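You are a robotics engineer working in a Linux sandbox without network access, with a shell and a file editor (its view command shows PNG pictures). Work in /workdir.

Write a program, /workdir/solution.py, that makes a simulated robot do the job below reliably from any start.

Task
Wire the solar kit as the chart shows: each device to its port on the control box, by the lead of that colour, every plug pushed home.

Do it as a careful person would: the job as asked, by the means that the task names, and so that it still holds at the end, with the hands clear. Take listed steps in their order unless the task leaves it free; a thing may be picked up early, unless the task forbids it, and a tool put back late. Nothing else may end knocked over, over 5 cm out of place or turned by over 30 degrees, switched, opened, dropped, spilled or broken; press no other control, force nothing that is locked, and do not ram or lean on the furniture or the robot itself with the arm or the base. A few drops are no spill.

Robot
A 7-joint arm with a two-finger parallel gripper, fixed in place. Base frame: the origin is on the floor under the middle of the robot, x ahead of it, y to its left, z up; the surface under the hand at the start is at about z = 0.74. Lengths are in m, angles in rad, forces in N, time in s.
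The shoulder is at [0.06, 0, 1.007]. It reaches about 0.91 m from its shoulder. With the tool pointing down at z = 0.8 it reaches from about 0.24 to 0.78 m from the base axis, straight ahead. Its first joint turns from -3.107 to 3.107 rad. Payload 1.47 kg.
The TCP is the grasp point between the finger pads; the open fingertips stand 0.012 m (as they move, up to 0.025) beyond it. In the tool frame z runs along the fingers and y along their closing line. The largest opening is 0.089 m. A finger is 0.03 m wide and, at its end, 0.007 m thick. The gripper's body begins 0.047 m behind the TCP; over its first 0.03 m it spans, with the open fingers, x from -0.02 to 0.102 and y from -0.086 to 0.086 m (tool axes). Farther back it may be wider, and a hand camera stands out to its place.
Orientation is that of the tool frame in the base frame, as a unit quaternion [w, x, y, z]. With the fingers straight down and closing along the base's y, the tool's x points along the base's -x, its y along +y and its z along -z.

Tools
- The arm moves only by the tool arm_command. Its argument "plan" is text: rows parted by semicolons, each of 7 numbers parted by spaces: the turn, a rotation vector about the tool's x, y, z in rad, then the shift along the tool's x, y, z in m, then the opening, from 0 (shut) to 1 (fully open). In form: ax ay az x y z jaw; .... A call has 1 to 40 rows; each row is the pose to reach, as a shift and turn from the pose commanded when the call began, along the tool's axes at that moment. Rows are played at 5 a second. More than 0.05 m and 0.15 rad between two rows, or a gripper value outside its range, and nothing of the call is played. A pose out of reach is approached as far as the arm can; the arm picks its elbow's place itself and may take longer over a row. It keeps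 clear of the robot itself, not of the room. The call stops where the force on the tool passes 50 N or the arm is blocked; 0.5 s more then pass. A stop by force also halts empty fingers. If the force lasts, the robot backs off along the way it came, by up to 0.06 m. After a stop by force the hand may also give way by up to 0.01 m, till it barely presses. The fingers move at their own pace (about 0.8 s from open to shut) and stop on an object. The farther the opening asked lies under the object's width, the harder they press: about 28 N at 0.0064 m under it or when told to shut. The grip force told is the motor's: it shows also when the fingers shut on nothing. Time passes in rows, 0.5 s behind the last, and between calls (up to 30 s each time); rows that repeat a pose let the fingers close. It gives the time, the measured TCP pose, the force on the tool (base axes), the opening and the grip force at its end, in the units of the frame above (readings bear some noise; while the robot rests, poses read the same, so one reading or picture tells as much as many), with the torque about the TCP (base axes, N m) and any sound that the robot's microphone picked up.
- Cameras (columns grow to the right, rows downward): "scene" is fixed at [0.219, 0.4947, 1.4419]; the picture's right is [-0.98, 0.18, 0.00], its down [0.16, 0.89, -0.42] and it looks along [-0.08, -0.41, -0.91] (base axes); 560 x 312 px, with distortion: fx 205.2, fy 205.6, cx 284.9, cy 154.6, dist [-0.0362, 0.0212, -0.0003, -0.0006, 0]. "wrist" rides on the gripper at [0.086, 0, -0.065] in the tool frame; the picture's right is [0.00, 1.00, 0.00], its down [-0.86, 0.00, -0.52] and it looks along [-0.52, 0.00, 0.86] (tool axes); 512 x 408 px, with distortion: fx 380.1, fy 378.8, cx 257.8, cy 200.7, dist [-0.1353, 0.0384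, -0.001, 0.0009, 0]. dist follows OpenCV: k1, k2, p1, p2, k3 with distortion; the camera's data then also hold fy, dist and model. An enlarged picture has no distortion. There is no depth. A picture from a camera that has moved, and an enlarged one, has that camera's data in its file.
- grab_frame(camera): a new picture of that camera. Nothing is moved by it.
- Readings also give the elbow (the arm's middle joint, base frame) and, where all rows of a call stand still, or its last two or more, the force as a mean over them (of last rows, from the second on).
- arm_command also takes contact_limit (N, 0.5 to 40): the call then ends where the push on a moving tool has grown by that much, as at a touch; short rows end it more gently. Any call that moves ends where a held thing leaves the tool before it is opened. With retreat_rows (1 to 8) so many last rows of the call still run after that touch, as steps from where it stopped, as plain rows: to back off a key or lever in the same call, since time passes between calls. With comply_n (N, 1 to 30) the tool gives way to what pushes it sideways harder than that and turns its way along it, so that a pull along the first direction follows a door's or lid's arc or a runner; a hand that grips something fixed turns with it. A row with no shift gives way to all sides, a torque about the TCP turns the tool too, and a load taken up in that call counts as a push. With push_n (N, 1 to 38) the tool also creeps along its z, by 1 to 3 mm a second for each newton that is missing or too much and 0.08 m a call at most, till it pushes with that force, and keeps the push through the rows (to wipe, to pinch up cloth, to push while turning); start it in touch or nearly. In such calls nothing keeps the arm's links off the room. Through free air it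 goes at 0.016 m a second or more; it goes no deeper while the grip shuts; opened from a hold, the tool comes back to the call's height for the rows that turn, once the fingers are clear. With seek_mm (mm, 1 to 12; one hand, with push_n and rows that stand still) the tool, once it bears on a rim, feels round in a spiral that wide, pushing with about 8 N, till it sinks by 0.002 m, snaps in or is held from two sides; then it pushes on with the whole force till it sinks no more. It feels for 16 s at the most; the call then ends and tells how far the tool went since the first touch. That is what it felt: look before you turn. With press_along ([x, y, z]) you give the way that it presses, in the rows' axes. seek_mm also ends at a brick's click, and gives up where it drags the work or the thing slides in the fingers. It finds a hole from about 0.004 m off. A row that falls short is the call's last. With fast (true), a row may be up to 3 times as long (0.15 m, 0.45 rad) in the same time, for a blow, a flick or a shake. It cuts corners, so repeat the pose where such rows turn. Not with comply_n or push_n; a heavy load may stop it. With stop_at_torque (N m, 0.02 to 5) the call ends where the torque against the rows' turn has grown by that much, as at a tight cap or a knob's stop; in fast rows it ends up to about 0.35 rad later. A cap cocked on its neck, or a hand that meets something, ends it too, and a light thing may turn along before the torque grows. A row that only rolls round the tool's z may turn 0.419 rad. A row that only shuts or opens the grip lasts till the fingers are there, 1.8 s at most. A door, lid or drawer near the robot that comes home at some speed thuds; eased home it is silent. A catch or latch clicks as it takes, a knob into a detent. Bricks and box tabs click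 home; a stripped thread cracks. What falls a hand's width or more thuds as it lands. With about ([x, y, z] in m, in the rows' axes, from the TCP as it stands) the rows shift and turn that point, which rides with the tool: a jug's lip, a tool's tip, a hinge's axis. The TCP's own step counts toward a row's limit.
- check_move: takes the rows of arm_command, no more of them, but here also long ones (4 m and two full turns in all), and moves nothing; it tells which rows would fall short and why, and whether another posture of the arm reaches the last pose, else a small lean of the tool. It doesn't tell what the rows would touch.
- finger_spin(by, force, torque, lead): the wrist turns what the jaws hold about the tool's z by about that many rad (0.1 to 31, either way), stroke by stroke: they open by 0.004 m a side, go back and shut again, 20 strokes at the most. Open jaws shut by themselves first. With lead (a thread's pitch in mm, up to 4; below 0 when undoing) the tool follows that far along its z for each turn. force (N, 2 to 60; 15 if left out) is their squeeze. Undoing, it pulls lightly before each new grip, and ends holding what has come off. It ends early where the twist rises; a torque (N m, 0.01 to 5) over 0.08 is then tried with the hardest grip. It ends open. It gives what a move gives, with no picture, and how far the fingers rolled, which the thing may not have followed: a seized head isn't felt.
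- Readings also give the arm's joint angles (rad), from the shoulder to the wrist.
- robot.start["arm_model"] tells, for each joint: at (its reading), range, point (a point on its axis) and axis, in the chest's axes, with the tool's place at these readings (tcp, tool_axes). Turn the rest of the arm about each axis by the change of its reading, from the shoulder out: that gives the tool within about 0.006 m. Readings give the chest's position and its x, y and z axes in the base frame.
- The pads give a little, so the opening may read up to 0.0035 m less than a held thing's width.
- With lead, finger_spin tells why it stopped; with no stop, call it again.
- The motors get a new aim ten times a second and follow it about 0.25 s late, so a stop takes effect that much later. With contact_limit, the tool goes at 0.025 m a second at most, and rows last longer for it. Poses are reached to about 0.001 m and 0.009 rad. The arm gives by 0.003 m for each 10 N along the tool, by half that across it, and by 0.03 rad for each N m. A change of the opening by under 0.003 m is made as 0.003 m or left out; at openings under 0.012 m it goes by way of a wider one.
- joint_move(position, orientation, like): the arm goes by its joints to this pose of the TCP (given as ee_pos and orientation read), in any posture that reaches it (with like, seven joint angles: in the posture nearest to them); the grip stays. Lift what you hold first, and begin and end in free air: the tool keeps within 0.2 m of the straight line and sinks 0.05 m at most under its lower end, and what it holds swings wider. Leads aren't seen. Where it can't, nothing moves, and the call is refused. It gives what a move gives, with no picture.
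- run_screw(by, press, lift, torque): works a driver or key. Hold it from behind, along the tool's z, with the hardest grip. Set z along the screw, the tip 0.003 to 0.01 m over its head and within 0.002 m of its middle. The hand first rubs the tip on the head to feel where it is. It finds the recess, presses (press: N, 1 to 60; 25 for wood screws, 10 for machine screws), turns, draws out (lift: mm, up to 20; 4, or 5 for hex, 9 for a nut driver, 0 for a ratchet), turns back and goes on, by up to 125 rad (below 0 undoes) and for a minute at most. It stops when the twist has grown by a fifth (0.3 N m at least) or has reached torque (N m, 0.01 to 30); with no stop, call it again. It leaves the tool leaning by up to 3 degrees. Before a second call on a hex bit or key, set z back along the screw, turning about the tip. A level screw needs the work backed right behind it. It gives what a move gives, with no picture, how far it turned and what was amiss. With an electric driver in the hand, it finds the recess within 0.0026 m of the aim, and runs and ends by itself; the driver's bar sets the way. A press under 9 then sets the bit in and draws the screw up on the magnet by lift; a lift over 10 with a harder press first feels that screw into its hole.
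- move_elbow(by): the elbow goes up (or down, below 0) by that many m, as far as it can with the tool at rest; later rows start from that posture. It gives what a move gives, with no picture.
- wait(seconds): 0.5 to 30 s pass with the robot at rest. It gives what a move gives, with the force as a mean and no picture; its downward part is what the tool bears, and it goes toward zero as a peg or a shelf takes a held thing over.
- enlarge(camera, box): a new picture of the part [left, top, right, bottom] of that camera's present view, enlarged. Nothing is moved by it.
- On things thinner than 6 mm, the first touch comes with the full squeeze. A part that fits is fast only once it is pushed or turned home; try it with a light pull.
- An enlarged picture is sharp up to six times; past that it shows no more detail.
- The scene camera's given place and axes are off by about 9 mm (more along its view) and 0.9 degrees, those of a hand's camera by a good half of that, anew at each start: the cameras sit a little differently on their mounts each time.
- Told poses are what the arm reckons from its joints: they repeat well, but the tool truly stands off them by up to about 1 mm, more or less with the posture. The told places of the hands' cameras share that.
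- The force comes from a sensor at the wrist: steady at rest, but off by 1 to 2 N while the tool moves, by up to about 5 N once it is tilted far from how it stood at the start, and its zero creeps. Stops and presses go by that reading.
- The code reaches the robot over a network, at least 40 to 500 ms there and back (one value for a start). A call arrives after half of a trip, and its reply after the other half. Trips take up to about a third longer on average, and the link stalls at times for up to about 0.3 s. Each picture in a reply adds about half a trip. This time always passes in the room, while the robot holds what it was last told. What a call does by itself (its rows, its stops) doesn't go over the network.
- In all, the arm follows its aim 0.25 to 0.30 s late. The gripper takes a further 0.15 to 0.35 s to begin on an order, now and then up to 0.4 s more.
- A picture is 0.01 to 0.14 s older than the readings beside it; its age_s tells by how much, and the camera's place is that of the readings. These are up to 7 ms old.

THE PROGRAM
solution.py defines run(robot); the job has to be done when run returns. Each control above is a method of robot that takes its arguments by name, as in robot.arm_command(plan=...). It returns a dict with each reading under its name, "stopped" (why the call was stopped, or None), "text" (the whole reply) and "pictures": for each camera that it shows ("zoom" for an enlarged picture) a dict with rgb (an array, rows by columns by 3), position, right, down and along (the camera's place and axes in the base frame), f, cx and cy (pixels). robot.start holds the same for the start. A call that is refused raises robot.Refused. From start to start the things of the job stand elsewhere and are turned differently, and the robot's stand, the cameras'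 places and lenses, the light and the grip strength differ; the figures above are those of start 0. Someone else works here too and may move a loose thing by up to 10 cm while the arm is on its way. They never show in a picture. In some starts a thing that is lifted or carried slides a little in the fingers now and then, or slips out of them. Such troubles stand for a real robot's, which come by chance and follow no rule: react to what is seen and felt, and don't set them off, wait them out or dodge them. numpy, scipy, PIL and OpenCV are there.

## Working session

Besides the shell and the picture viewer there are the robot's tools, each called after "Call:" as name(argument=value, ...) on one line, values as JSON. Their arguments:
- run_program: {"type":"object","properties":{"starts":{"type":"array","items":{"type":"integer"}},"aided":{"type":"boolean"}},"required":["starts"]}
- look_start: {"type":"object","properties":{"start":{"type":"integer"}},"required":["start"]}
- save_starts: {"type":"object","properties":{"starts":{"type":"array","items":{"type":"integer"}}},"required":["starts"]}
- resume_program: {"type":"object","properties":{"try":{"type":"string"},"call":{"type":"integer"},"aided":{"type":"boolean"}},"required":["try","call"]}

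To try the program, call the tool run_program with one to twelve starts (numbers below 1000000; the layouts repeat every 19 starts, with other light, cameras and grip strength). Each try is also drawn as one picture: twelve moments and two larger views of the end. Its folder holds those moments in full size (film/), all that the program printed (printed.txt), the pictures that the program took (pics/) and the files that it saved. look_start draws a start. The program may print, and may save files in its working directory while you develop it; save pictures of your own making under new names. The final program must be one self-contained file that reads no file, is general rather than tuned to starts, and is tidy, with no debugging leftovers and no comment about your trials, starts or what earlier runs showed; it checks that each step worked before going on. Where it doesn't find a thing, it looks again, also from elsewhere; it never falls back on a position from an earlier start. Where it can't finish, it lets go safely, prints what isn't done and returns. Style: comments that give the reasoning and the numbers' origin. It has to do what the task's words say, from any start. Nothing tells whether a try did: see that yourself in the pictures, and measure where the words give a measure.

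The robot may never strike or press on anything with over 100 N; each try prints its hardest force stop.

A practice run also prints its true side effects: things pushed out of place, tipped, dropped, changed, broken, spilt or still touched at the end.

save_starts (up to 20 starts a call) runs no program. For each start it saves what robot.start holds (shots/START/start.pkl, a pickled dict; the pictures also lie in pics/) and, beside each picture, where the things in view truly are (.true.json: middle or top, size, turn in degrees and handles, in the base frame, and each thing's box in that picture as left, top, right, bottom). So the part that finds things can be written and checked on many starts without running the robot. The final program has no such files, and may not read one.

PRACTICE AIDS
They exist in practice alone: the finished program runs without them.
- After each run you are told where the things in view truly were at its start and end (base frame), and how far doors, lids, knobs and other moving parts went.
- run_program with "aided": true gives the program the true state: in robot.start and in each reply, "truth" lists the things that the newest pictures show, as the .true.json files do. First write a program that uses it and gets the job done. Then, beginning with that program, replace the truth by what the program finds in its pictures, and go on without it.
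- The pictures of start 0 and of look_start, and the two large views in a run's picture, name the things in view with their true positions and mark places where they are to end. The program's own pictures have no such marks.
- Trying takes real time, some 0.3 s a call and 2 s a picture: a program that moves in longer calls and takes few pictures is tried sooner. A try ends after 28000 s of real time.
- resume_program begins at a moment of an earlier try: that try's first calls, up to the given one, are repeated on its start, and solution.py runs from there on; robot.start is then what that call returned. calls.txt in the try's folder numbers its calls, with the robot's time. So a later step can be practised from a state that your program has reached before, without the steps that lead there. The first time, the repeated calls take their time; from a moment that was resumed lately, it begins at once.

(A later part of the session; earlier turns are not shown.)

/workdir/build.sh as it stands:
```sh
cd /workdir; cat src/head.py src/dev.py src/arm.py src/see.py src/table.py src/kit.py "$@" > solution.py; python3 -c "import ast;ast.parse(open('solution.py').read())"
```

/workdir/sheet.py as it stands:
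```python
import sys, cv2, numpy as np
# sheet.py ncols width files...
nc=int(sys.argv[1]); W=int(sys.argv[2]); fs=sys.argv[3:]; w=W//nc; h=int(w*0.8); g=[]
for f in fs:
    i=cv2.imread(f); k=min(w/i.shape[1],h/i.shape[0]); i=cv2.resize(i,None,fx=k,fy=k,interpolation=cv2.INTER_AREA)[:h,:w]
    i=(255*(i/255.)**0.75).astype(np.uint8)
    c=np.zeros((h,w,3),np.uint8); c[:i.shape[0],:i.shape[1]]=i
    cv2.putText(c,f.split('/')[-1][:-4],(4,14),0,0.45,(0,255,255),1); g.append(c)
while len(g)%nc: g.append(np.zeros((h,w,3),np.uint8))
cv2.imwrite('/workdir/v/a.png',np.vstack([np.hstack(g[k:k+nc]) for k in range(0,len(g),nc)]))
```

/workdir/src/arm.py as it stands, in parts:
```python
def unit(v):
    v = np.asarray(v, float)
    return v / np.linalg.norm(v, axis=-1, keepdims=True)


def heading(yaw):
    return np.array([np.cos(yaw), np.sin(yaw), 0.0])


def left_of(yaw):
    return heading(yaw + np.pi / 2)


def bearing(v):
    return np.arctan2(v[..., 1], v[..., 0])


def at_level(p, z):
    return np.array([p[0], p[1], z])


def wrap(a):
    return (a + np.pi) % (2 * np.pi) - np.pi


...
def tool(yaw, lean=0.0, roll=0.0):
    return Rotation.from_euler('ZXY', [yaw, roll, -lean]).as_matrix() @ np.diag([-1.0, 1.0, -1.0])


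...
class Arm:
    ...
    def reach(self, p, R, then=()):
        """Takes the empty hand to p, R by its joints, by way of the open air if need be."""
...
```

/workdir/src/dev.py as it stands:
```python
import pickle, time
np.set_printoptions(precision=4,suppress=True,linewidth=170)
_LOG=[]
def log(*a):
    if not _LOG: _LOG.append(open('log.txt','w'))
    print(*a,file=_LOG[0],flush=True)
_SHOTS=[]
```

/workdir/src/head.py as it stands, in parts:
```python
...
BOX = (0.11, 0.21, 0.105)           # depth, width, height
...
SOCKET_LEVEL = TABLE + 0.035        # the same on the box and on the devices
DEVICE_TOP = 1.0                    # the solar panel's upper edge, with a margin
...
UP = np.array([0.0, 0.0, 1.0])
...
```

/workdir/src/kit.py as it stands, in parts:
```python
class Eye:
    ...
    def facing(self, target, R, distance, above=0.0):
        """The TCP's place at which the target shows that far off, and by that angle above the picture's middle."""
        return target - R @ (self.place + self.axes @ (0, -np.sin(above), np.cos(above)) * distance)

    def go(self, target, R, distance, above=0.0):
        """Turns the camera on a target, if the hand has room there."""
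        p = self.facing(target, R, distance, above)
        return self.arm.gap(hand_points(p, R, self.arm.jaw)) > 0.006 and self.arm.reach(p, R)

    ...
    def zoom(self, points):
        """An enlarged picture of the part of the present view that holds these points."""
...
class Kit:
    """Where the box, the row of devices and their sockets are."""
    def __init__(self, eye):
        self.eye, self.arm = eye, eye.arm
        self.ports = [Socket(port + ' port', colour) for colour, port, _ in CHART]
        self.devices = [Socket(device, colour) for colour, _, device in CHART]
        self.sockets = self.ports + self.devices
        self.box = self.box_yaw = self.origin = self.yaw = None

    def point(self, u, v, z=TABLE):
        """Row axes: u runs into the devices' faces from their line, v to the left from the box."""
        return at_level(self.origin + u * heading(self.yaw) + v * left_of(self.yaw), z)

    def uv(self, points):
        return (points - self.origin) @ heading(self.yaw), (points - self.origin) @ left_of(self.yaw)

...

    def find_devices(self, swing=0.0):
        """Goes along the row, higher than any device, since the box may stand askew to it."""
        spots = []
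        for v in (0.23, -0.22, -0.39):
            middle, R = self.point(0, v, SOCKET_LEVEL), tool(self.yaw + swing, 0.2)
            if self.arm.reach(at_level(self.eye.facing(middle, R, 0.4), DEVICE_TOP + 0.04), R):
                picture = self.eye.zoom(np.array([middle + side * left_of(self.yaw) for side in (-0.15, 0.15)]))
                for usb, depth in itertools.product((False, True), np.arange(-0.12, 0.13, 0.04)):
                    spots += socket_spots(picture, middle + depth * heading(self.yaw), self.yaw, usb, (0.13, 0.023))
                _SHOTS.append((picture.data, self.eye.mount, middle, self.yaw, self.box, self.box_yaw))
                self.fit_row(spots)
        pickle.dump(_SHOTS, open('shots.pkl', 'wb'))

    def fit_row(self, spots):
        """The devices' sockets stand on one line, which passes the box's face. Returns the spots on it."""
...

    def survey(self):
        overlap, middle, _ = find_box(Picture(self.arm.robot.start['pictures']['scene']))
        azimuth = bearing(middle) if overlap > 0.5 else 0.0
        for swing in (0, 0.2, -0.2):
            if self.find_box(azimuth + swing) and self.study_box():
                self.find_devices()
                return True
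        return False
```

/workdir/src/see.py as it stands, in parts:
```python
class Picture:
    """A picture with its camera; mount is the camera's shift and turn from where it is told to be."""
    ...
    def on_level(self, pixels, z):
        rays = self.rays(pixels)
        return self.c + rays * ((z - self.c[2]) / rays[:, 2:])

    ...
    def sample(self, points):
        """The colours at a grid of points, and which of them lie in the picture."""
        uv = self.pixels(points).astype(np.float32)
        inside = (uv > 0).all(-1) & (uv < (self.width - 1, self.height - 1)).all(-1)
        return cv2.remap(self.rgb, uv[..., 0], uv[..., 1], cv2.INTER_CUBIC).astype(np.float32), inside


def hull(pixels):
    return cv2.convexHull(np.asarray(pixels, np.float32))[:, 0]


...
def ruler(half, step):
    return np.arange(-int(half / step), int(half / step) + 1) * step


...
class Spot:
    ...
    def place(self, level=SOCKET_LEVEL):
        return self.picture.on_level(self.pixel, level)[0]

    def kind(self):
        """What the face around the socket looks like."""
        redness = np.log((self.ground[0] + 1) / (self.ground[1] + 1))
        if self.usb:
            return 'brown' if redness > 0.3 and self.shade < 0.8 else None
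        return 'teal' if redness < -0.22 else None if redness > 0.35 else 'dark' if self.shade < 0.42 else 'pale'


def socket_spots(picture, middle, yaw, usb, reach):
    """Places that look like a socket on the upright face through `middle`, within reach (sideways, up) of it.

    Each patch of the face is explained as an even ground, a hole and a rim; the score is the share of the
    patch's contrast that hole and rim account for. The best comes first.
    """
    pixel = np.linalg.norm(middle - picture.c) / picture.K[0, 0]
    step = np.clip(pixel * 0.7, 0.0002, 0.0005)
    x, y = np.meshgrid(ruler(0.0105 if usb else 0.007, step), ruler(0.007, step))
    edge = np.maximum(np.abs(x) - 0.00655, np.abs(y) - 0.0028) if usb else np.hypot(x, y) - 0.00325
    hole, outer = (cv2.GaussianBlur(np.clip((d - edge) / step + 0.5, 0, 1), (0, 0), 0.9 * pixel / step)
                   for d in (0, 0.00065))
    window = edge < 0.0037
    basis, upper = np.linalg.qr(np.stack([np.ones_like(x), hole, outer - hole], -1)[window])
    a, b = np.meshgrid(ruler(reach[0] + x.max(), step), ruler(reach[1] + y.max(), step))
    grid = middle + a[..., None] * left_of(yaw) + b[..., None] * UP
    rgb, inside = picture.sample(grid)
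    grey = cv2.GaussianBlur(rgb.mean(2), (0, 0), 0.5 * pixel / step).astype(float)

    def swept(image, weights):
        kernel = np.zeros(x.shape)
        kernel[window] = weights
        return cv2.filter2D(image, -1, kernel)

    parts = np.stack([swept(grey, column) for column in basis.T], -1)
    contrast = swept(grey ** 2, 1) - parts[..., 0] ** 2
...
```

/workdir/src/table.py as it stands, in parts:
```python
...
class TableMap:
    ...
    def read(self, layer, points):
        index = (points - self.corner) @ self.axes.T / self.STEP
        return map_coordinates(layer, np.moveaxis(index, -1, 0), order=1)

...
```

Call:
run_program(starts=[0,1,4,7,9,12,14,17], aided=true)

```text
start 0: the program ran to its end; ended at 36 s after 24 calls; force stops 0; side effects: none; picture: runs/017_start0/film.png
truly, at the start (base frame, m): yellow lead middle [0.465, 0.361, 0.742]; yellow plug middle [0.433, 0.226, 0.747], turned 176.0 degrees; yellow plug middle [0.477, 0.222, 0.747], turned 176.0 degrees; red lead middle [0.416, -0.225, 0.743]; red plug middle [0.327, -0.114, 0.747], turned 29.0 degrees; red plug middle [0.368, -0.096, 0.747], turned 32.0 degrees; blue lead middle [0.269, 0.205, 0.742]; blue plug middle [0.293, 0.068, 0.746], turned -161.0 degrees; blue plug middle [0.335, 0.083, 0.746], turned -161.0 degrees; green lead middle [0.491, 0.258, 0.743]; green plug middle [0.411, 0.145, 0.746], turned -168.0 degrees; green plug middle [0.455, 0.155, 0.746], turned -168.0 degrees; white lead middle [0.373, -0.1, 0.743]; white plug middle [0.385, 0.038, 0.745], turned -14.0 degrees; white plug middle [0.429, 0.027, 0.745], turned -14.0 degrees; control box middle [0.613, 0.119, 0.793], turned -99.0 degrees
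truly, at the end (base frame, m): yellow lead middle [0.465, 0.361, 0.742]; yellow plug middle [0.433, 0.226, 0.747], turned 176.0 degrees; yellow plug middle [0.477, 0.222, 0.747], turned 176.0 degrees; red lead middle [0.416, -0.225, 0.743]; red plug middle [0.327, -0.114, 0.747], turned 29.0 degrees; red plug middle [0.368, -0.096, 0.747], turned 32.0 degrees; blue lead middle [0.269, 0.205, 0.742]; blue plug middle [0.293, 0.068, 0.746], turned -161.0 degrees; blue plug middle [0.335, 0.083, 0.746], turned -161.0 degrees; green lead middle [0.491, 0.258, 0.743]; green plug middle [0.411, 0.145, 0.746], turned -168.0 degrees; green plug middle [0.455, 0.155, 0.746], turned -168.0 degrees; white lead middle [0.373, -0.1, 0.743]; white plug middle [0.385, 0.038, 0.745], turned -14.0 degrees; white plug middle [0.429, 0.027, 0.745], turned -14.0 degrees

start 1: the program ran to its end; ended at 50 s after 24 calls; force stops 0; side effects: none; picture: runs/017_start1/film.png
truly, at the start (base frame, m): yellow lead middle [0.474, 0.184, 0.742]; yellow plug middle [0.387, 0.075, 0.746], turned 151.0 degrees; yellow plug middle [0.426, 0.053, 0.746], turned 151.0 degrees; red lead middle [0.383, -0.136, 0.743]; red plug middle [0.296, -0.029, 0.746], turned 37.0 degrees; red plug middle [0.332, -0.006, 0.746], turned 30.0 degrees; blue lead middle [0.331, 0.355, 0.742]; blue plug middle [0.295, 0.22, 0.746], turned 174.0 degrees; blue plug middle [0.34, 0.216, 0.746], turned 174.0 degrees; green lead middle [0.523, 0.344, 0.761]; green plug middle [0.46, 0.228, 0.746], turned 152.0 degrees; green plug middle [0.502, 0.209, 0.746], turned 154.0 degrees; white lead middle [0.445, -0.18, 0.743]; white plug middle [0.479, -0.045, 0.745], turned -24.0 degrees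; white plug middle [0.52, -0.064, 0.745], turned -23.0 degrees; control box middle [0.605, 0.129, 0.793], turned -85.0 degrees
truly, at the end (base frame, m): yellow lead middle [0.474, 0.184, 0.742]; yellow plug middle [0.387, 0.075, 0.746], turned 151.0 degrees; yellow plug middle [0.426, 0.053, 0.746], turned 151.0 degrees; red lead middle [0.383, -0.136, 0.743]; red plug middle [0.296, -0.029, 0.746], turned 37.0 degrees; red plug middle [0.332, -0.006, 0.746], turned 30.0 degrees; blue lead middle [0.331, 0.355, 0.742]; blue plug middle [0.295, 0.22, 0.746], turned 174.0 degrees; blue plug middle [0.34, 0.216, 0.746], turned 174.0 degrees; green lead middle [0.523, 0.344, 0.761]; green plug middle [0.46, 0.228, 0.746], turned 152.0 degrees; green plug middle [0.502, 0.209, 0.746], turned 154.0 degrees; white lead middle [0.445, -0.18, 0.743]; white plug middle [0.479, -0.045, 0.745], turned -24.0 degrees; white plug middle [0.52, -0.064, 0.745], turned -23.0 degrees

start 4: the program ran to its end; ended at 55 s after 24 calls; force stops 0; side effects: none; picture: runs/017_start4/film.png
truly, at the start (base frame, m): yellow lead middle [0.178, 0.435, 0.743]; yellow plug middle [0.301, 0.372, 0.746], turned -109.0 degrees; yellow plug middle [0.316, 0.415, 0.746], turned -110.0 degrees; red lead middle [0.468, 0.068, 0.742]; red plug middle [0.415, 0.197, 0.746], turned 13.0 degrees; red plug middle [0.459, 0.207, 0.746], turned 13.0 degrees; blue lead middle [0.168, 0.39, 0.743]; blue plug middle [0.253, 0.289, 0.746], turned -125.0 degrees; blue plug middle [0.291, 0.312, 0.746], turned -124.0 degrees; green lead middle [0.255, 0.441, 0.743]; green plug middle [0.355, 0.375, 0.746], turned -96.0 degrees; green plug middle [0.403, 0.402, 0.746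], turned -113.0 degrees; white lead middle [0.588, 0.099, 0.742]; white plug middle [0.546, 0.232, 0.745], turned 8.0 degrees; white plug middle [0.59, 0.238, 0.745], turned 8.0 degrees
truly, at the end (base frame, m): yellow lead middle [0.178, 0.435, 0.743]; yellow plug middle [0.301, 0.372, 0.746], turned -109.0 degrees; yellow plug middle [0.316, 0.415, 0.746], turned -110.0 degrees; red lead middle [0.468, 0.068, 0.742]; red plug middle [0.415, 0.197, 0.746], turned 13.0 degrees; red plug middle [0.459, 0.207, 0.746], turned 13.0 degrees; blue lead middle [0.168, 0.39, 0.743]; blue plug middle [0.253, 0.289, 0.746], turned -125.0 degrees; blue plug middle [0.291, 0.312, 0.746], turned -124.0 degrees; green lead middle [0.255, 0.441, 0.743]; green plug middle [0.355, 0.375, 0.746], turned -96.0 degrees; green plug middle [0.403, 0.402, 0.746], turned -113.0 degrees; white lead middle [0.588, 0.099, 0.742]; white plug middle [0.546, 0.232, 0.745], turned 8.0 degrees; white plug middle [0.59, 0.238, 0.745], turned 8.0 degrees

start 7: the program ran to its end; ended at 44 s after 24 calls; force stops 0; side effects: none; picture: runs/017_start7/film.png
truly, at the start (base frame, m): yellow lead middle [0.3, 0.146, 0.744]; yellow plug middle [0.355, 0.018, 0.746], turned -147.0 degrees; yellow plug middle [0.393, 0.042, 0.747], turned -147.0 degrees; red lead middle [0.347, -0.281, 0.743]; red plug middle [0.342, -0.139, 0.746], turned -6.0 degrees; red plug middle [0.367, -0.149, 0.747], turned 3.0 degrees; blue lead middle [0.243, 0.286, 0.736]; blue plug middle [0.288, 0.154, 0.746], turned -149.0 degrees; blue plug middle [0.327, 0.177, 0.746], turned -149.0 degrees; green lead middle [0.449, 0.303, 0.742]; green plug middle [0.434, 0.165, 0.746], turned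 -177.0 degrees; green plug middle [0.479, 0.167, 0.746], turned -177.0 degrees; white lead middle [0.409, -0.179, 0.743]; white plug middle [0.448, -0.047, 0.745], turned -21.0 degrees; white plug middle [0.489, -0.064, 0.745], turned -25.0 degrees; red tape gun middle [0.438, 0.649, 0.769], turned 2.0 degrees
truly, at the end (base frame, m): red lead middle [0.347, -0.281, 0.743]; red plug middle [0.342, -0.139, 0.746], turned -6.0 degrees; red plug middle [0.367, -0.149, 0.747], turned 3.0 degrees; green lead middle [0.449, 0.303, 0.742]; green plug middle [0.434, 0.165, 0.746], turned -177.0 degrees; green plug middle [0.479, 0.167, 0.746], turned -177.0 degrees; white lead middle [0.409, -0.179, 0.743]; white plug middle [0.448, -0.047, 0.745], turned -21.0 degrees; white plug middle [0.489, -0.064, 0.745], turned -25.0 degrees

start 9: the program ran to its end; ended at 43 s after 26 calls; force stops 0; side effects: none; picture: runs/017_start9/film.png
truly, at the start (base frame, m): yellow lead middle [0.375, 0.085, 0.746]; yellow plug middle [0.364, -0.054, 0.746], turned -174.0 degrees; yellow plug middle [0.408, -0.05, 0.746], turned -174.0 degrees; red lead middle [0.308, -0.259, 0.742]; red plug middle [0.277, -0.123, 0.746], turned 3.0 degrees; red plug middle [0.322, -0.12, 0.746], turned 3.0 degrees; blue lead middle [0.358, 0.191, 0.742]; blue plug middle [0.313, 0.06, 0.746], turned 170.0 degrees; blue plug middle [0.357, 0.052, 0.746], turned 170.0 degrees; green lead middle [0.513, 0.111, 0.742]; green plug middle [0.456, -0.011, 0.746], turned 156.0 degrees; green plug middle [0.497, -0.03, 0.746], turned 156.0 degrees; white lead middle [0.466, -0.308, 0.742]; white plug middle [0.481, -0.169, 0.745], turned -16.0 degrees; white plug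 middle [0.524, -0.182, 0.745], turned -16.0 degrees; control box middle [0.64, -0.029, 0.793], turned -100.0 degrees
truly, at the end (base frame, m): yellow lead middle [0.375, 0.085, 0.746]; yellow plug middle [0.364, -0.054, 0.746], turned -174.0 degrees; yellow plug middle [0.408, -0.05, 0.746], turned -174.0 degrees; red lead middle [0.308, -0.259, 0.742]; red plug middle [0.277, -0.123, 0.746], turned 3.0 degrees; red plug middle [0.322, -0.12, 0.746], turned 3.0 degrees; blue lead middle [0.358, 0.191, 0.742]; blue plug middle [0.313, 0.06, 0.746], turned 170.0 degrees; blue plug middle [0.357, 0.052, 0.746], turned 170.0 degrees; green lead middle [0.513, 0.111, 0.742]; green plug middle [0.456, -0.011, 0.746], turned 156.0 degrees; green plug middle [0.497, -0.03, 0.746], turned 156.0 degrees; white lead middle [0.466, -0.308, 0.742]; white plug middle [0.481, -0.169, 0.745], turned -16.0 degrees; white plug middle [0.524, -0.182, 0.745], turned -16.0 degrees

start 12: the program ran to its end; ended at 52 s after 26 calls; force stops 0; side effects: none; picture: runs/017_start12/film.png
truly, at the start (base frame, m): yellow lead middle [0.272, 0.327, 0.743]; yellow plug middle [0.399, 0.274, 0.746], turned -103.0 degrees; yellow plug middle [0.409, 0.318, 0.746], turned -103.0 degrees; red lead middle [0.362, 0.029, 0.726]; red plug middle [0.306, 0.155, 0.747], turned 10.0 degrees; red plug middle [0.352, 0.162, 0.747], turned 9.0 degrees; blue lead middle [0.145, 0.453, 0.742]; blue plug middle [0.175, 0.317, 0.746], turned -158.0 degrees; blue plug middle [0.216, 0.333, 0.746], turned -158.0 degrees; green lead middle [0.204, 0.585, 0.742]; green plug middle [0.298, 0.483, 0.746], turned -128.0 degrees; green plug middle [0.326, 0.518, 0.746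], turned -128.0 degrees; white lead middle [0.607, 0.155, 0.742]; white plug middle [0.475, 0.201, 0.745], turned 62.0 degrees; white plug middle [0.497, 0.241, 0.745], turned 62.0 degrees; control box middle [0.498, 0.484, 0.793], turned -39.0 degrees
truly, at the end (base frame, m): yellow lead middle [0.272, 0.327, 0.743]; yellow plug middle [0.399, 0.274, 0.746], turned -103.0 degrees; yellow plug middle [0.409, 0.318, 0.746], turned -103.0 degrees; red lead middle [0.362, 0.029, 0.726]; red plug middle [0.306, 0.155, 0.747], turned 10.0 degrees; red plug middle [0.352, 0.162, 0.747], turned 9.0 degrees; blue lead middle [0.145, 0.453, 0.742]; blue plug middle [0.175, 0.317, 0.746], turned -158.0 degrees; blue plug middle [0.216, 0.333, 0.746], turned -158.0 degrees; green lead middle [0.204, 0.585, 0.742]; green plug middle [0.298, 0.483, 0.746], turned -128.0 degrees; green plug middle [0.326, 0.518, 0.746], turned -128.0 degrees; white lead middle [0.607, 0.155, 0.742]; white plug middle [0.475, 0.201, 0.745], turned 62.0 degrees; white plug middle [0.497, 0.241, 0.745], turned 62.0 degrees; control box middle [0.498, 0.484, 0.793], turned -39.0 degrees

start 14: the program ran to its end; ended at 45 s after 26 calls; force stops 0; side effects: none; picture: runs/017_start14/film.png
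truly, at the start (base frame, m): yellow lead middle [0.285, 0.465, 0.742]; yellow plug middle [0.345, 0.341, 0.746], turned -143.0 degrees; yellow plug middle [0.382, 0.363, 0.746], turned -144.0 degrees; red lead middle [0.491, 0.091, 0.742]; red plug middle [0.381, 0.176, 0.746], turned 43.0 degrees; red plug middle [0.414, 0.207, 0.746], turned 43.0 degrees; blue lead middle [0.187, 0.371, 0.742]; blue plug middle [0.289, 0.276, 0.746], turned -124.0 degrees; blue plug middle [0.314, 0.313, 0.746], turned -124.0 degrees; green lead middle [0.178, 0.534, 0.743]; green plug middle [0.261, 0.417, 0.746], turned -136.0 degrees; green plug middle [0.291, 0.457, 0.746], turned -137.0 degrees; white lead middle [0.49, 0.179, 0.742]; white plug middle [0.404, 0.293, 0.745], turned 10.0 degrees; white plug middle [0.449, 0.3, 0.745], turned 10.0 degrees; control box middle [0.419, 0.527, 0.793], turned -47.0 degrees
truly, at the end (base frame, m): yellow lead middle [0.285, 0.465, 0.742]; red lead middle [0.491, 0.091, 0.742]; red plug middle [0.381, 0.176, 0.746], turned 43.0 degrees; red plug middle [0.414, 0.207, 0.746], turned 43.0 degrees; blue lead middle [0.187, 0.371, 0.742]; blue plug middle [0.289, 0.276, 0.746], turned -124.0 degrees; blue plug middle [0.314, 0.313, 0.746], turned -124.0 degrees; green lead middle [0.178, 0.534, 0.743]; white lead middle [0.49, 0.179, 0.742]; white plug middle [0.404, 0.293, 0.745], turned 10.0 degrees; white plug middle [0.449, 0.3, 0.745], turned 10.0 degrees

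start 17: the program ran to its end; ended at 56 s after 26 calls; force stops 0; side effects: none; picture: runs/017_start17/film.png
truly, at the start (base frame, m): yellow lead middle [0.103, 0.541, 0.742]; yellow plug middle [0.19, 0.432, 0.746], turned -132.0 degrees; yellow plug middle [0.22, 0.466, 0.746], turned -132.0 degrees; red lead middle [0.433, 0.102, 0.743]; red plug middle [0.323, 0.194, 0.746], turned 45.0 degrees; red plug middle [0.352, 0.209, 0.747], turned 44.0 degrees; blue lead middle [0.048, 0.398, 0.742]; blue plug middle [0.17, 0.33, 0.746], turned -109.0 degrees; blue plug middle [0.185, 0.373, 0.746], turned -109.0 degrees; green lead middle [0.275, 0.541, 0.742]; green plug middle [0.331, 0.421, 0.746], turned -159.0 degrees; green plug middle [0.373, 0.438, 0.746], turned -159.0 degrees; white lead middle [0.422, 0.18, 0.743]; white plug middle [0.362, 0.301, 0.745], turned 22.0 degrees; white plug middle [0.392, 0.318, 0.745], turned 16.0 degrees
truly, at the end (base frame, m): yellow lead middle [0.103, 0.541, 0.742]; yellow plug middle [0.19, 0.432, 0.746], turned -132.0 degrees; yellow plug middle [0.22, 0.466, 0.746], turned -132.0 degrees; red lead middle [0.433, 0.102, 0.743]; red plug middle [0.323, 0.194, 0.746], turned 45.0 degrees; red plug middle [0.352, 0.209, 0.747], turned 44.0 degrees; blue lead middle [0.048, 0.398, 0.742]; blue plug middle [0.17, 0.33, 0.746], turned -109.0 degrees; blue plug middle [0.185, 0.373, 0.746], turned -109.0 degrees; green lead middle [0.275, 0.541, 0.742]; green plug middle [0.331, 0.421, 0.746], turned -159.0 degrees; green plug middle [0.373, 0.438, 0.746], turned -159.0 degrees; white lead middle [0.422, 0.18, 0.743]; white plug middle [0.362, 0.301, 0.745], turned 22.0 degrees; white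 plug middle [0.392, 0.318, 0.745], turned 16.0 degrees
```

```bash
cd /workdir && cat > t12.py <<'E'
for f in ('head','dev','arm','see','table','kit'): exec(open(f'src/{f}.py').read())
log=lambda *a:None
for s in (0,1,4,7,9,12,14,17):
    S=pickle.load(open(f'runs/017_start{s}/shots.pkl','rb'))
    k=Kit.__new__(Kit); k.box,k.box_yaw=S[0][4:6]; k.origin,k.yaw=k.box,k.box_yaw; spots=[]; t0=time.time()
    for data,mount,middle,yaw,_,_ in S:
        P=Picture(data,mount)
        for usb,depth in itertools.product((False,True),np.arange(-0.12,0.13,0.04)):
            spots+=socket_spots(P,middle+depth*heading(yaw),yaw,usb,(0.13,0.023))
        m=k.fit_row(spots)
    print(s,'%.0f'%np.degrees(k.yaw-k.box_yaw),' | '.join('%.3f %.0f %s%s %.2f g%.0f sh%.2f'%(k.uv(x.place())[1],k.uv(x.place())[0]*1e3,'U'*x.usb,x.kind(),x.score,x.ground[1],x.shade) for x in sorted(m,key=lambda x:-k.uv(x.place())[1])))
E
python3 t12.py; for s in 0 1 4 7 9 12 14 17; do grep "^box" runs/017_start$s/log.txt | cut -c1-9 | tr '\n' ' '; grep "  fit" runs/017_start$s/log.txt | tail -1; done
```

```text
0 9 0.292 0 dark 0.65 g38 sh0.30 | 0.172 -0 pale 0.94 g112 sh1.00 | -0.168 0 pale 0.94 g65 sh0.66 | -0.278 -0 teal 0.95 g58 sh0.53 | -0.408 0 Ubrown 0.90 g26 sh0.33
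1 -5 0.296 -0 dark 0.91 g31 sh0.21 | 0.176 0 pale 0.97 g142 sh1.83 | -0.165 1 pale 0.96 g65 sh0.65 | -0.276 -1 teal 0.96 g52 sh0.52 | -0.406 0 Ubrown 0.90 g21 sh0.31
4 -1 0.281 -0 dark 0.86 g27 sh0.22 | 0.161 0 pale 0.98 g114 sh1.10 | -0.179 -0 pale 0.95 g49 sh0.62 | -0.289 0 teal 0.94 g46 sh0.50 | -0.419 0 Ubrown 0.87 g19 sh0.29
7 -20 0.292 0 dark 0.71 g40 sh0.34 | 0.172 -0 pale 0.92 g153 sh1.06 | -0.166 -0 pale 0.95 g74 sh0.71 | -0.276 1 teal 0.94 g60 sh0.58 | -0.406 -0 Ubrown 0.88 g26 sh0.36
9 0 0.280 -81 dark 0.61 g38 sh0.29 | -0.194 98 UNone 0.42 g93 sh1.04 | -0.211 101 UNone 0.45 g92 sh1.04
12 13 0.341 3 UNone 0.40 g128 sh0.90 | 0.317 -3 UNone 0.40 g120 sh0.90 | 0.172 0 pale 0.97 g139 sh1.99
14 2 0.292 -0 dark 0.79 g45 sh0.35 | 0.172 0 pale 0.98 g165 sh1.27 | -0.167 -0 pale 0.94 g81 sh0.75 | -0.278 0 teal 0.91 g71 sh0.63 | -0.408 -0 Ubrown 0.80 g32 sh0.43
17 -7 0.298 -0 dark 0.77 g35 sh0.22 | 0.178 0 pale 0.96 g135 sh1.09 | -0.162 -1 pale 0.91 g66 sh0.64 | -0.273 0 teal 0.90 g59 sh0.50 | -0.402 0 Ubrown 0.87 g26 sh0.27
box 0.953   fit [-0.0005 -0.0009 -0.0052 -0.0012  0.0033  0.0062  0.5579  0.1265  0.775  -0.1638] rms 0.12
box 0.937   fit [-0.0002 -0.0051 -0.0025 -0.0008  0.0106 -0.0003  0.5514  0.1253  0.7755  0.0875] rms 0.55
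box 0.952   fit [-0.001   0.0008  0.0143  0.0077 -0.0036  0.0077  0.4661  0.451   0.7752  0.7995] rms 0.39
box 0.962   fit [ 0.0048 -0.0042  0.0052  0.005   0.0015 -0.0015  0.5602  0.0792  0.7752  0.3508] rms 0.26
box 0.939   fit [ 0.0058 -0.0023 -0.0063 -0.0016 -0.0119  0.0079  0.5861 -0.0186  0.7752 -0.1703] rms 0.64
box 0.950   fit [ 0.0017 -0.0022 -0.0057 -0.0068  0.0007  0.0079  0.4632  0.4396  0.7752  0.8862] rms 0.33
box 0.969   fit [ 0.0007 -0.003   0.0073  0.002  -0.0052  0.0058  0.3791  0.4881  0.7755  0.7589] rms 0.31
box 0.938   fit [-0.004   0.0002 -0.0066 -0.0026 -0.0047  0.0061  0.4187  0.4524  0.7759  0.9122] rms 0.43
```

```bash
cd /workdir && python3 sheet.py 4 1400 runs/017_start9/pics/003_wrist.png $(ls runs/017_start9/pics/*zoom.png | tail -3) runs/017_start12/pics/003_wrist.png $(ls runs/017_start12/pics/*zoom.png | tail -3); grep -v ports runs/017_start9/log.txt | tail -4;  grep -v ports runs/017_start12/log.txt | tail -4
```

```text
row [ 0.5861 -0.0186  0.775 ] 0.0 0.0
row [ 0.5861 -0.0186  0.775 ] 0.0 0.39514227676860475
row [ 0.5861 -0.0186  0.775 ] 0.0 0.39514227676860475
True 43.0
row [0.4773 0.4569 0.775 ] 0.23076602932016688 1.0470978953055408
row [0.4773 0.4569 0.775 ] 0.23085772172808838 1.0470978953055408
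    reach [0.7513 0.1305 1.04  ] room -1.00 None t 51.8
True 51.8
```

View /workdir/v/a.png

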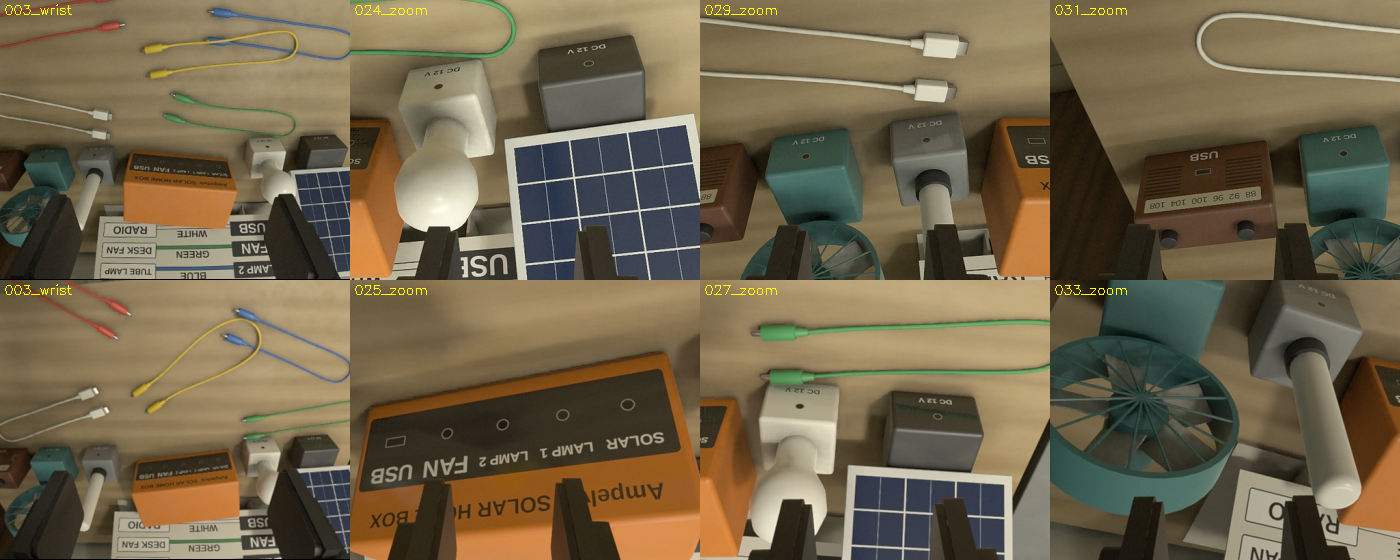

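```bash
cd /workdir && cat > util.py <<'E'
for f in ('head','dev','arm','see','table','kit'): exec(open(f'/workdir/src/{f}.py').read())
import json,glob
def load(png,mount=np.zeros(6)):
    d=json.load(open(png[:-3]+'json')); d={k:(np.array(v) if isinstance(v,list) else v) for k,v in d.items()}
    d['rgb']=cv2.imread(png)[:,:,::-1].copy(); return Picture(d,np.array(mount))
E
cat > t13.py <<'E'
exec(open('util.py').read())
np.set_printoptions(precision=0)
m=[0.0003,-0.0014,-0.0051,-0.0032,0.0014,0.0074]
for f in sorted(glob.glob('runs/016_start0/pics/*zoom.png'))[-2:]:
    P=load(f,m); c=P.on_level((256,208),SOCKET_LEVEL)[0]; yaw=0.0
    s=socket_spots(P,c,yaw,False,(0.004,0.004))[0]; c=s.place()
    r=np.arange(0.0024,0.0046,0.0001); a=np.array([0,0.1,-0.1,np.pi,np.pi+0.1,np.pi-0.1])
    for a in (a,a+np.pi/2):
        G=c+r[:,None,None]*(np.cos(a)[None,:,None]*left_of(yaw)+np.sin(a)[None,:,None]*UP)
        print('%.2f'%s.score,P.sample(G)[0].mean((1,2)))
E
python3 t13.py
```

```text
0.90 [32. 31. 32. 32. 32. 33. 33. 33. 38. 55. 76. 91. 95. 92. 86. 73. 55. 41. 37. 38. 37. 38.]
0.90 [30. 29. 30. 31. 31. 31. 31. 34. 44. 67. 85. 93. 93. 91. 80. 61. 43. 35. 35. 35. 35. 36.]
0.95 [ 23.  21.  21.  21.  22.  21.  21.  21.  27.  43.  63.  76.  81.  80.  78.  80.  90. 103. 112. 111. 109. 109.]
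0.95 [ 21.  21.  22.  22.  21.  22.  22.  26.  36.  57.  74.  80.  79.  78.  76.  82.  96. 107. 109. 109. 109. 109.]
```

```bash
cd /workdir && python3 - <<'E'
s=open('src/see.py').read()
s=s.replace("""    hole, outer = (cv2.GaussianBlur(np.clip((d - edge) / step + 0.5, 0, 1), (0, 0), 0.9 * pixel / step)
                   for d in (0, 0.00065))""","""    # Seen from above, the face is foreshortened, so it is more blurred up and down than sideways.
    blur = dict(sigmaX=pixel / step, sigmaY=pixel / step / np.hypot(*unit(middle - picture.c)[:2]))
    hole, outer = (cv2.GaussianBlur(np.clip((d - edge) / step + 0.5, 0, 1), (0, 0), **blur) for d in (0, 0.00065))""")
s=s.replace("0.5 * pixel / step).astype(float)","0.7 * pixel / step).astype(float)")
s=s.replace("self.shade < 0.42","self.shade < 0.47")
open('src/see.py','w').write(s)
s=open('src/kit.py').read()
a=s.index('    def find_devices(self'); b=s.index('    def survey(self):')
s=s[:a]+'''    def find_devices(self, swing=0.0, close=False):
        """Goes along the row: at first higher than any device, since the box may stand askew to it."""
        for v in (0.23, -0.22, -0.39):
            middle, R = self.point(0, v, SOCKET_LEVEL), tool(self.yaw + swing, 0.4 if close else 0.2)
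            if (self.eye.go(middle, R, 0.28) if close and self.row_known else
                    self.arm.reach(at_level(self.eye.facing(middle, R, 0.4), DEVICE_TOP + 0.04), R)):
                picture = self.eye.zoom(np.array([middle + side * left_of(self.yaw) for side in (-0.15, 0.15)]))
                for usb, depth in itertools.product((False, True), ruler(0.01 if self.row_known else 0.13, 0.04)):
                    self.spots += socket_spots(picture, middle + depth * heading(self.yaw), self.yaw, usb, (0.13, 0.023))
                self.name_devices(self.fit_row())
            if all(device.place is not None for device in self.devices):
                break

    def fit_row(self):
        """The devices' sockets stand on one line. Finds it and returns the spots on it, best first."""
        distinct = []
        for spot in sorted(self.spots, key=lambda spot: -spot.score):
            if (spot.score > (0.55 if spot.usb else 0.45) and spot.kind()
                    and abs((spot.place() - self.box) @ left_of(self.box_yaw)) > BOX[1] / 2 + 0.025
                    and all(np.linalg.norm(spot.place() - other.place()) > 0.015 for other in distinct)):
                distinct.append(spot)
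        places = np.array([spot.place() for spot in distinct]).reshape(-1, 3)
        weights = np.array([spot.score for spot in distinct]) ** 3
        best, members = 0.0, np.zeros(len(places), bool)
        for a, b in itertools.permutations(places[:12], 2):
            yaw = bearing(a - b) - np.pi / 2
            near = np.abs((places - a) @ heading(yaw)) < 0.006
            if (np.linalg.norm(a - b) > 0.08 and abs(wrap(yaw - self.box_yaw)) < 0.6
                    and abs((self.box - a) @ heading(yaw)) < 0.13 and weights[near].sum() > best):
                best, members = weights[near].sum(), near
        if best < 0.9:
            return []
        u, v = self.uv(places[members])
        slope, offset = np.polyfit(v, u, 1, w=weights[members])
        self.origin, self.yaw = self.point(offset, 0, SOCKET_LEVEL), self.yaw - np.arctan(slope)
        self.row_known = members.sum() >= 3
        return list(itertools.compress(distinct, members))

    def name_devices(self, spots):
        """A device is known by the face around its socket. Of the pale ones the round lamp's is the whiter."""
        dark, pale, teal, brown = ([spot for spot in spots if spot.kind() == kind]
                                   for kind in ('dark', 'pale', 'teal', 'brown'))
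        lamps = sorted(pale[:2], key=lambda spot: -spot.ground.sum()) if len(pale) > 1 else []
        for device, found in zip(self.devices, (dark, lamps, lamps[1:], teal, brown)):
            device.yaw = self.yaw
            if found and self.row_known and device.place is None:
                device.place = found[0].place()
                log('  device', device.name, np.array(self.uv(device.place)), '%.2f' % found[0].score)

'''+s[b:]
s=s.replace("        self.box = self.box_yaw = self.origin = self.yaw = None\n","        self.box = self.box_yaw = self.origin = self.yaw = None\n        self.spots, self.row_known = [], False\n")
open('src/kit.py','w').write(s)
s=open('t12.py').read()
s=s.replace("spots=[];","spots=k.spots=[];").replace("k.fit_row(spots)","k.fit_row()")
open('t12.py','w').write(s)
E
sed -i '/_SHOTS/d' src/dev.py; python3 t12.py
```

```text
0 9 0.292 0 dark 0.68 g38 sh0.25 | 0.172 -0 pale 0.94 g112 sh0.91 | -0.168 0 pale 0.93 g65 sh0.62 | -0.278 -0 teal 0.92 g58 sh0.50 | -0.408 0 Ubrown 0.86 g26 sh0.29
1 -5 0.296 -0 dark 0.91 g31 sh0.19 | 0.176 0 pale 0.97 g142 sh1.88 | -0.165 1 pale 0.95 g65 sh0.61 | -0.276 -1 teal 0.95 g52 sh0.48 | -0.406 0 Ubrown 0.90 g21 sh0.26
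4 -1 0.281 -0 dark 0.82 g27 sh0.20 | 0.161 0 pale 0.97 g114 sh1.06 | -0.179 -0 pale 0.93 g49 sh0.60 | -0.289 0 teal 0.90 g46 sh0.48 | -0.419 0 Ubrown 0.84 g19 sh0.26
7 -20 0.292 0 dark 0.76 g41 sh0.30 | 0.172 -0 pale 0.93 g153 sh1.01 | -0.166 0 pale 0.97 g74 sh0.64 | -0.276 -0 teal 0.96 g65 sh0.52 | -0.406 0 Ubrown 0.93 g26 sh0.30
9 10 0.284 -0 dark 0.59 g38 sh0.25 | -0.176 0 pale 0.67 g57 sh0.70 | -0.287 -0 teal 0.86 g51 sh0.49 | -0.416 -0 Ubrown 0.58 g24 sh0.31
12 -6 0.289 0 dark 0.84 g35 sh0.20 | 0.169 -0 pale 0.97 g139 sh2.13 | -0.170 1 pale 0.65 g60 sh0.70
14 2 0.292 -0 dark 0.90 g45 sh0.28 | 0.172 0 pale 0.98 g165 sh1.24 | -0.167 -0 pale 0.96 g81 sh0.69 | -0.278 0 teal 0.95 g71 sh0.56 | -0.408 -0 Ubrown 0.92 g32 sh0.35
17 -7 0.298 -0 dark 0.75 g35 sh0.21 | 0.178 0 pale 0.95 g135 sh1.07 | -0.162 -1 pale 0.90 g66 sh0.63 | -0.273 0 teal 0.87 g59 sh0.49 | -0.402 0 Ubrown 0.78 g26 sh0.25
```

```bash
cd /workdir && sed -i 's/ruler(0.01 if self.row_known else 0.13, 0.04)/ruler(0.01 if self.row_known else 0.13, 0.02)/; s/usb, (0.13, 0.023))/usb, (0.13, 0.02))/' src/kit.py && sed -i 's/np.arange(-0.12,0.13,0.04)/ruler(0.13,0.02)/; s/(0.13,0.023)/(0.13,0.02)/' t12.py && time python3 t12.py | cut -c1-200
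```

```text
0 9 0.292 0 dark 0.75 g38 sh0.24 | 0.172 -0 pale 0.94 g112 sh1.41 | -0.168 0 pale 0.93 g65 sh0.62 | -0.278 -0 teal 0.92 g58 sh0.50 | -0.408 0 Ubrown 0.86 g26 sh0.29
1 -5 0.296 -0 dark 0.91 g31 sh0.19 | 0.176 0 pale 0.97 g142 sh1.88 | -0.165 1 pale 0.95 g65 sh0.61 | -0.276 -1 teal 0.95 g52 sh0.48 | -0.406 0 Ubrown 0.90 g21 sh0.26
4 -1 0.281 -0 dark 0.84 g27 sh0.20 | 0.161 0 pale 0.97 g115 sh1.98 | -0.179 -0 pale 0.93 g49 sh0.60 | -0.289 0 teal 0.90 g46 sh0.48 | -0.419 0 Ubrown 0.84 g19 sh0.26
7 -20 0.292 0 dark 0.78 g41 sh0.29 | 0.172 -0 pale 0.93 g153 sh1.01 | -0.166 0 pale 0.97 g74 sh0.64 | -0.276 -0 teal 0.96 g65 sh0.52 | -0.406 0 Ubrown 0.93 g26 sh0.30
9 10 0.284 0 dark 0.59 g38 sh0.25 | 0.164 -0 pale 0.91 g107 sh1.11 | -0.177 0 pale 0.67 g57 sh0.70 | -0.286 0 teal 0.86 g51 sh0.48 | -0.417 -1 Ubrown 0.58 g24 sh0.31
12 -6 0.289 0 dark 0.84 g35 sh0.20 | 0.169 -0 pale 0.96 g139 sh1.20 | -0.170 1 pale 0.68 g61 sh0.76
14 2 0.292 -0 dark 0.95 g45 sh0.27 | 0.172 0 pale 0.98 g165 sh1.24 | -0.167 -0 pale 0.96 g81 sh0.69 | -0.278 0 teal 0.95 g71 sh0.56 | -0.408 -0 Ubrown 0.92 g32 sh0.35
17 -7 0.298 -0 dark 0.75 g35 sh0.21 | 0.178 0 pale 0.95 g135 sh1.07 | -0.162 -1 pale 0.90 g66 sh0.63 | -0.273 0 teal 0.87 g59 sh0.49 | -0.402 0 Ubrown 0.78 g26 sh0.25
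real	0m26.096s
user	0m23.451s
sys	0m3.039s
```

```bash
cd /workdir && python3 - <<'E'
s=open('src/see.py').read()
s=s.replace("""    blur = dict(sigmaX=pixel / step, sigmaY=pixel / step / np.hypot(*unit(middle - picture.c)[:2]))
    hole, outer = (cv2.GaussianBlur(np.clip((d - edge) / step + 0.5, 0, 1), (0, 0), **blur) for d in (0, 0.00065))""",
"""    blur = pixel / step * np.array([1, 1 / np.hypot(*unit(middle - picture.c)[:2])])
    hole, outer = (blurred(np.clip((d - edge) / step + 0.5, 0, 1), *blur) for d in (0, 0.00065))""")
s=s.replace("grey = cv2.GaussianBlur(rgb.mean(2), (0, 0), 0.7 * pixel / step).astype(float)","grey = blurred(rgb.mean(2), *0.8 * blur).astype(float)")
s=s.replace("def hull(pixels):","""def blurred(image, across, down=0):
    return cv2.GaussianBlur(image, (0, 0), sigmaX=across, sigmaY=down)


def hull(pixels):""")
open('src/see.py','w').write(s)
E
python3 t12.py | sed 's/ g[0-9]* / /g' | cut -c1-170
```

```text
0 9 0.292 0 dark 0.84 sh0.28 | 0.172 -0 pale 0.95 sh1.42 | -0.168 0 pale 0.95 sh0.67 | -0.278 -0 teal 0.96 sh0.55 | -0.408 0 Ubrown 0.91 sh0.33
1 -5 0.296 -0 dark 0.93 sh0.21 | 0.176 0 pale 0.97 sh1.88 | -0.165 1 pale 0.97 sh0.66 | -0.276 -1 teal 0.97 sh0.53 | -0.406 0 Ubrown 0.94 sh0.30
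4 -1 0.281 0 dark 0.91 sh0.22 | 0.161 0 pale 0.99 sh1.94 | -0.179 -0 pale 0.97 sh0.66 | -0.289 -0 teal 0.96 sh0.53 | -0.419 0 Ubrown 0.91 sh0.29
7 -20 0.292 0 dark 0.79 sh0.32 | 0.172 -0 pale 0.94 sh1.04 | -0.166 -0 pale 0.97 sh0.68 | -0.276 1 teal 0.96 sh0.56 | -0.406 -0 Ubrown 0.93 sh0.33
9 10 0.284 0 dark 0.76 sh0.29 | 0.164 -0 pale 0.93 sh1.14 | -0.177 0 pale 0.71 sh0.77 | -0.287 0 teal 0.92 sh0.54 | -0.417 -0 Ubrown 0.68 sh0.34
12 -6 0.289 0 dark 0.86 sh0.23 | 0.169 -0 pale 0.97 sh1.25 | -0.170 0 pale 0.72 sh0.78
14 2 0.292 -0 dark 0.94 sh0.30 | 0.172 0 pale 0.98 sh1.27 | -0.167 -0 pale 0.96 sh0.73 | -0.278 0 teal 0.95 sh0.60 | -0.408 -0 Ubrown 0.89 sh0.38
17 -7 0.298 -0 dark 0.87 sh0.24 | 0.178 0 pale 0.97 sh1.13 | -0.162 -1 pale 0.96 sh0.69 | -0.273 0 teal 0.95 sh0.55 | -0.402 0 Ubrown 0.91 sh0.29
```

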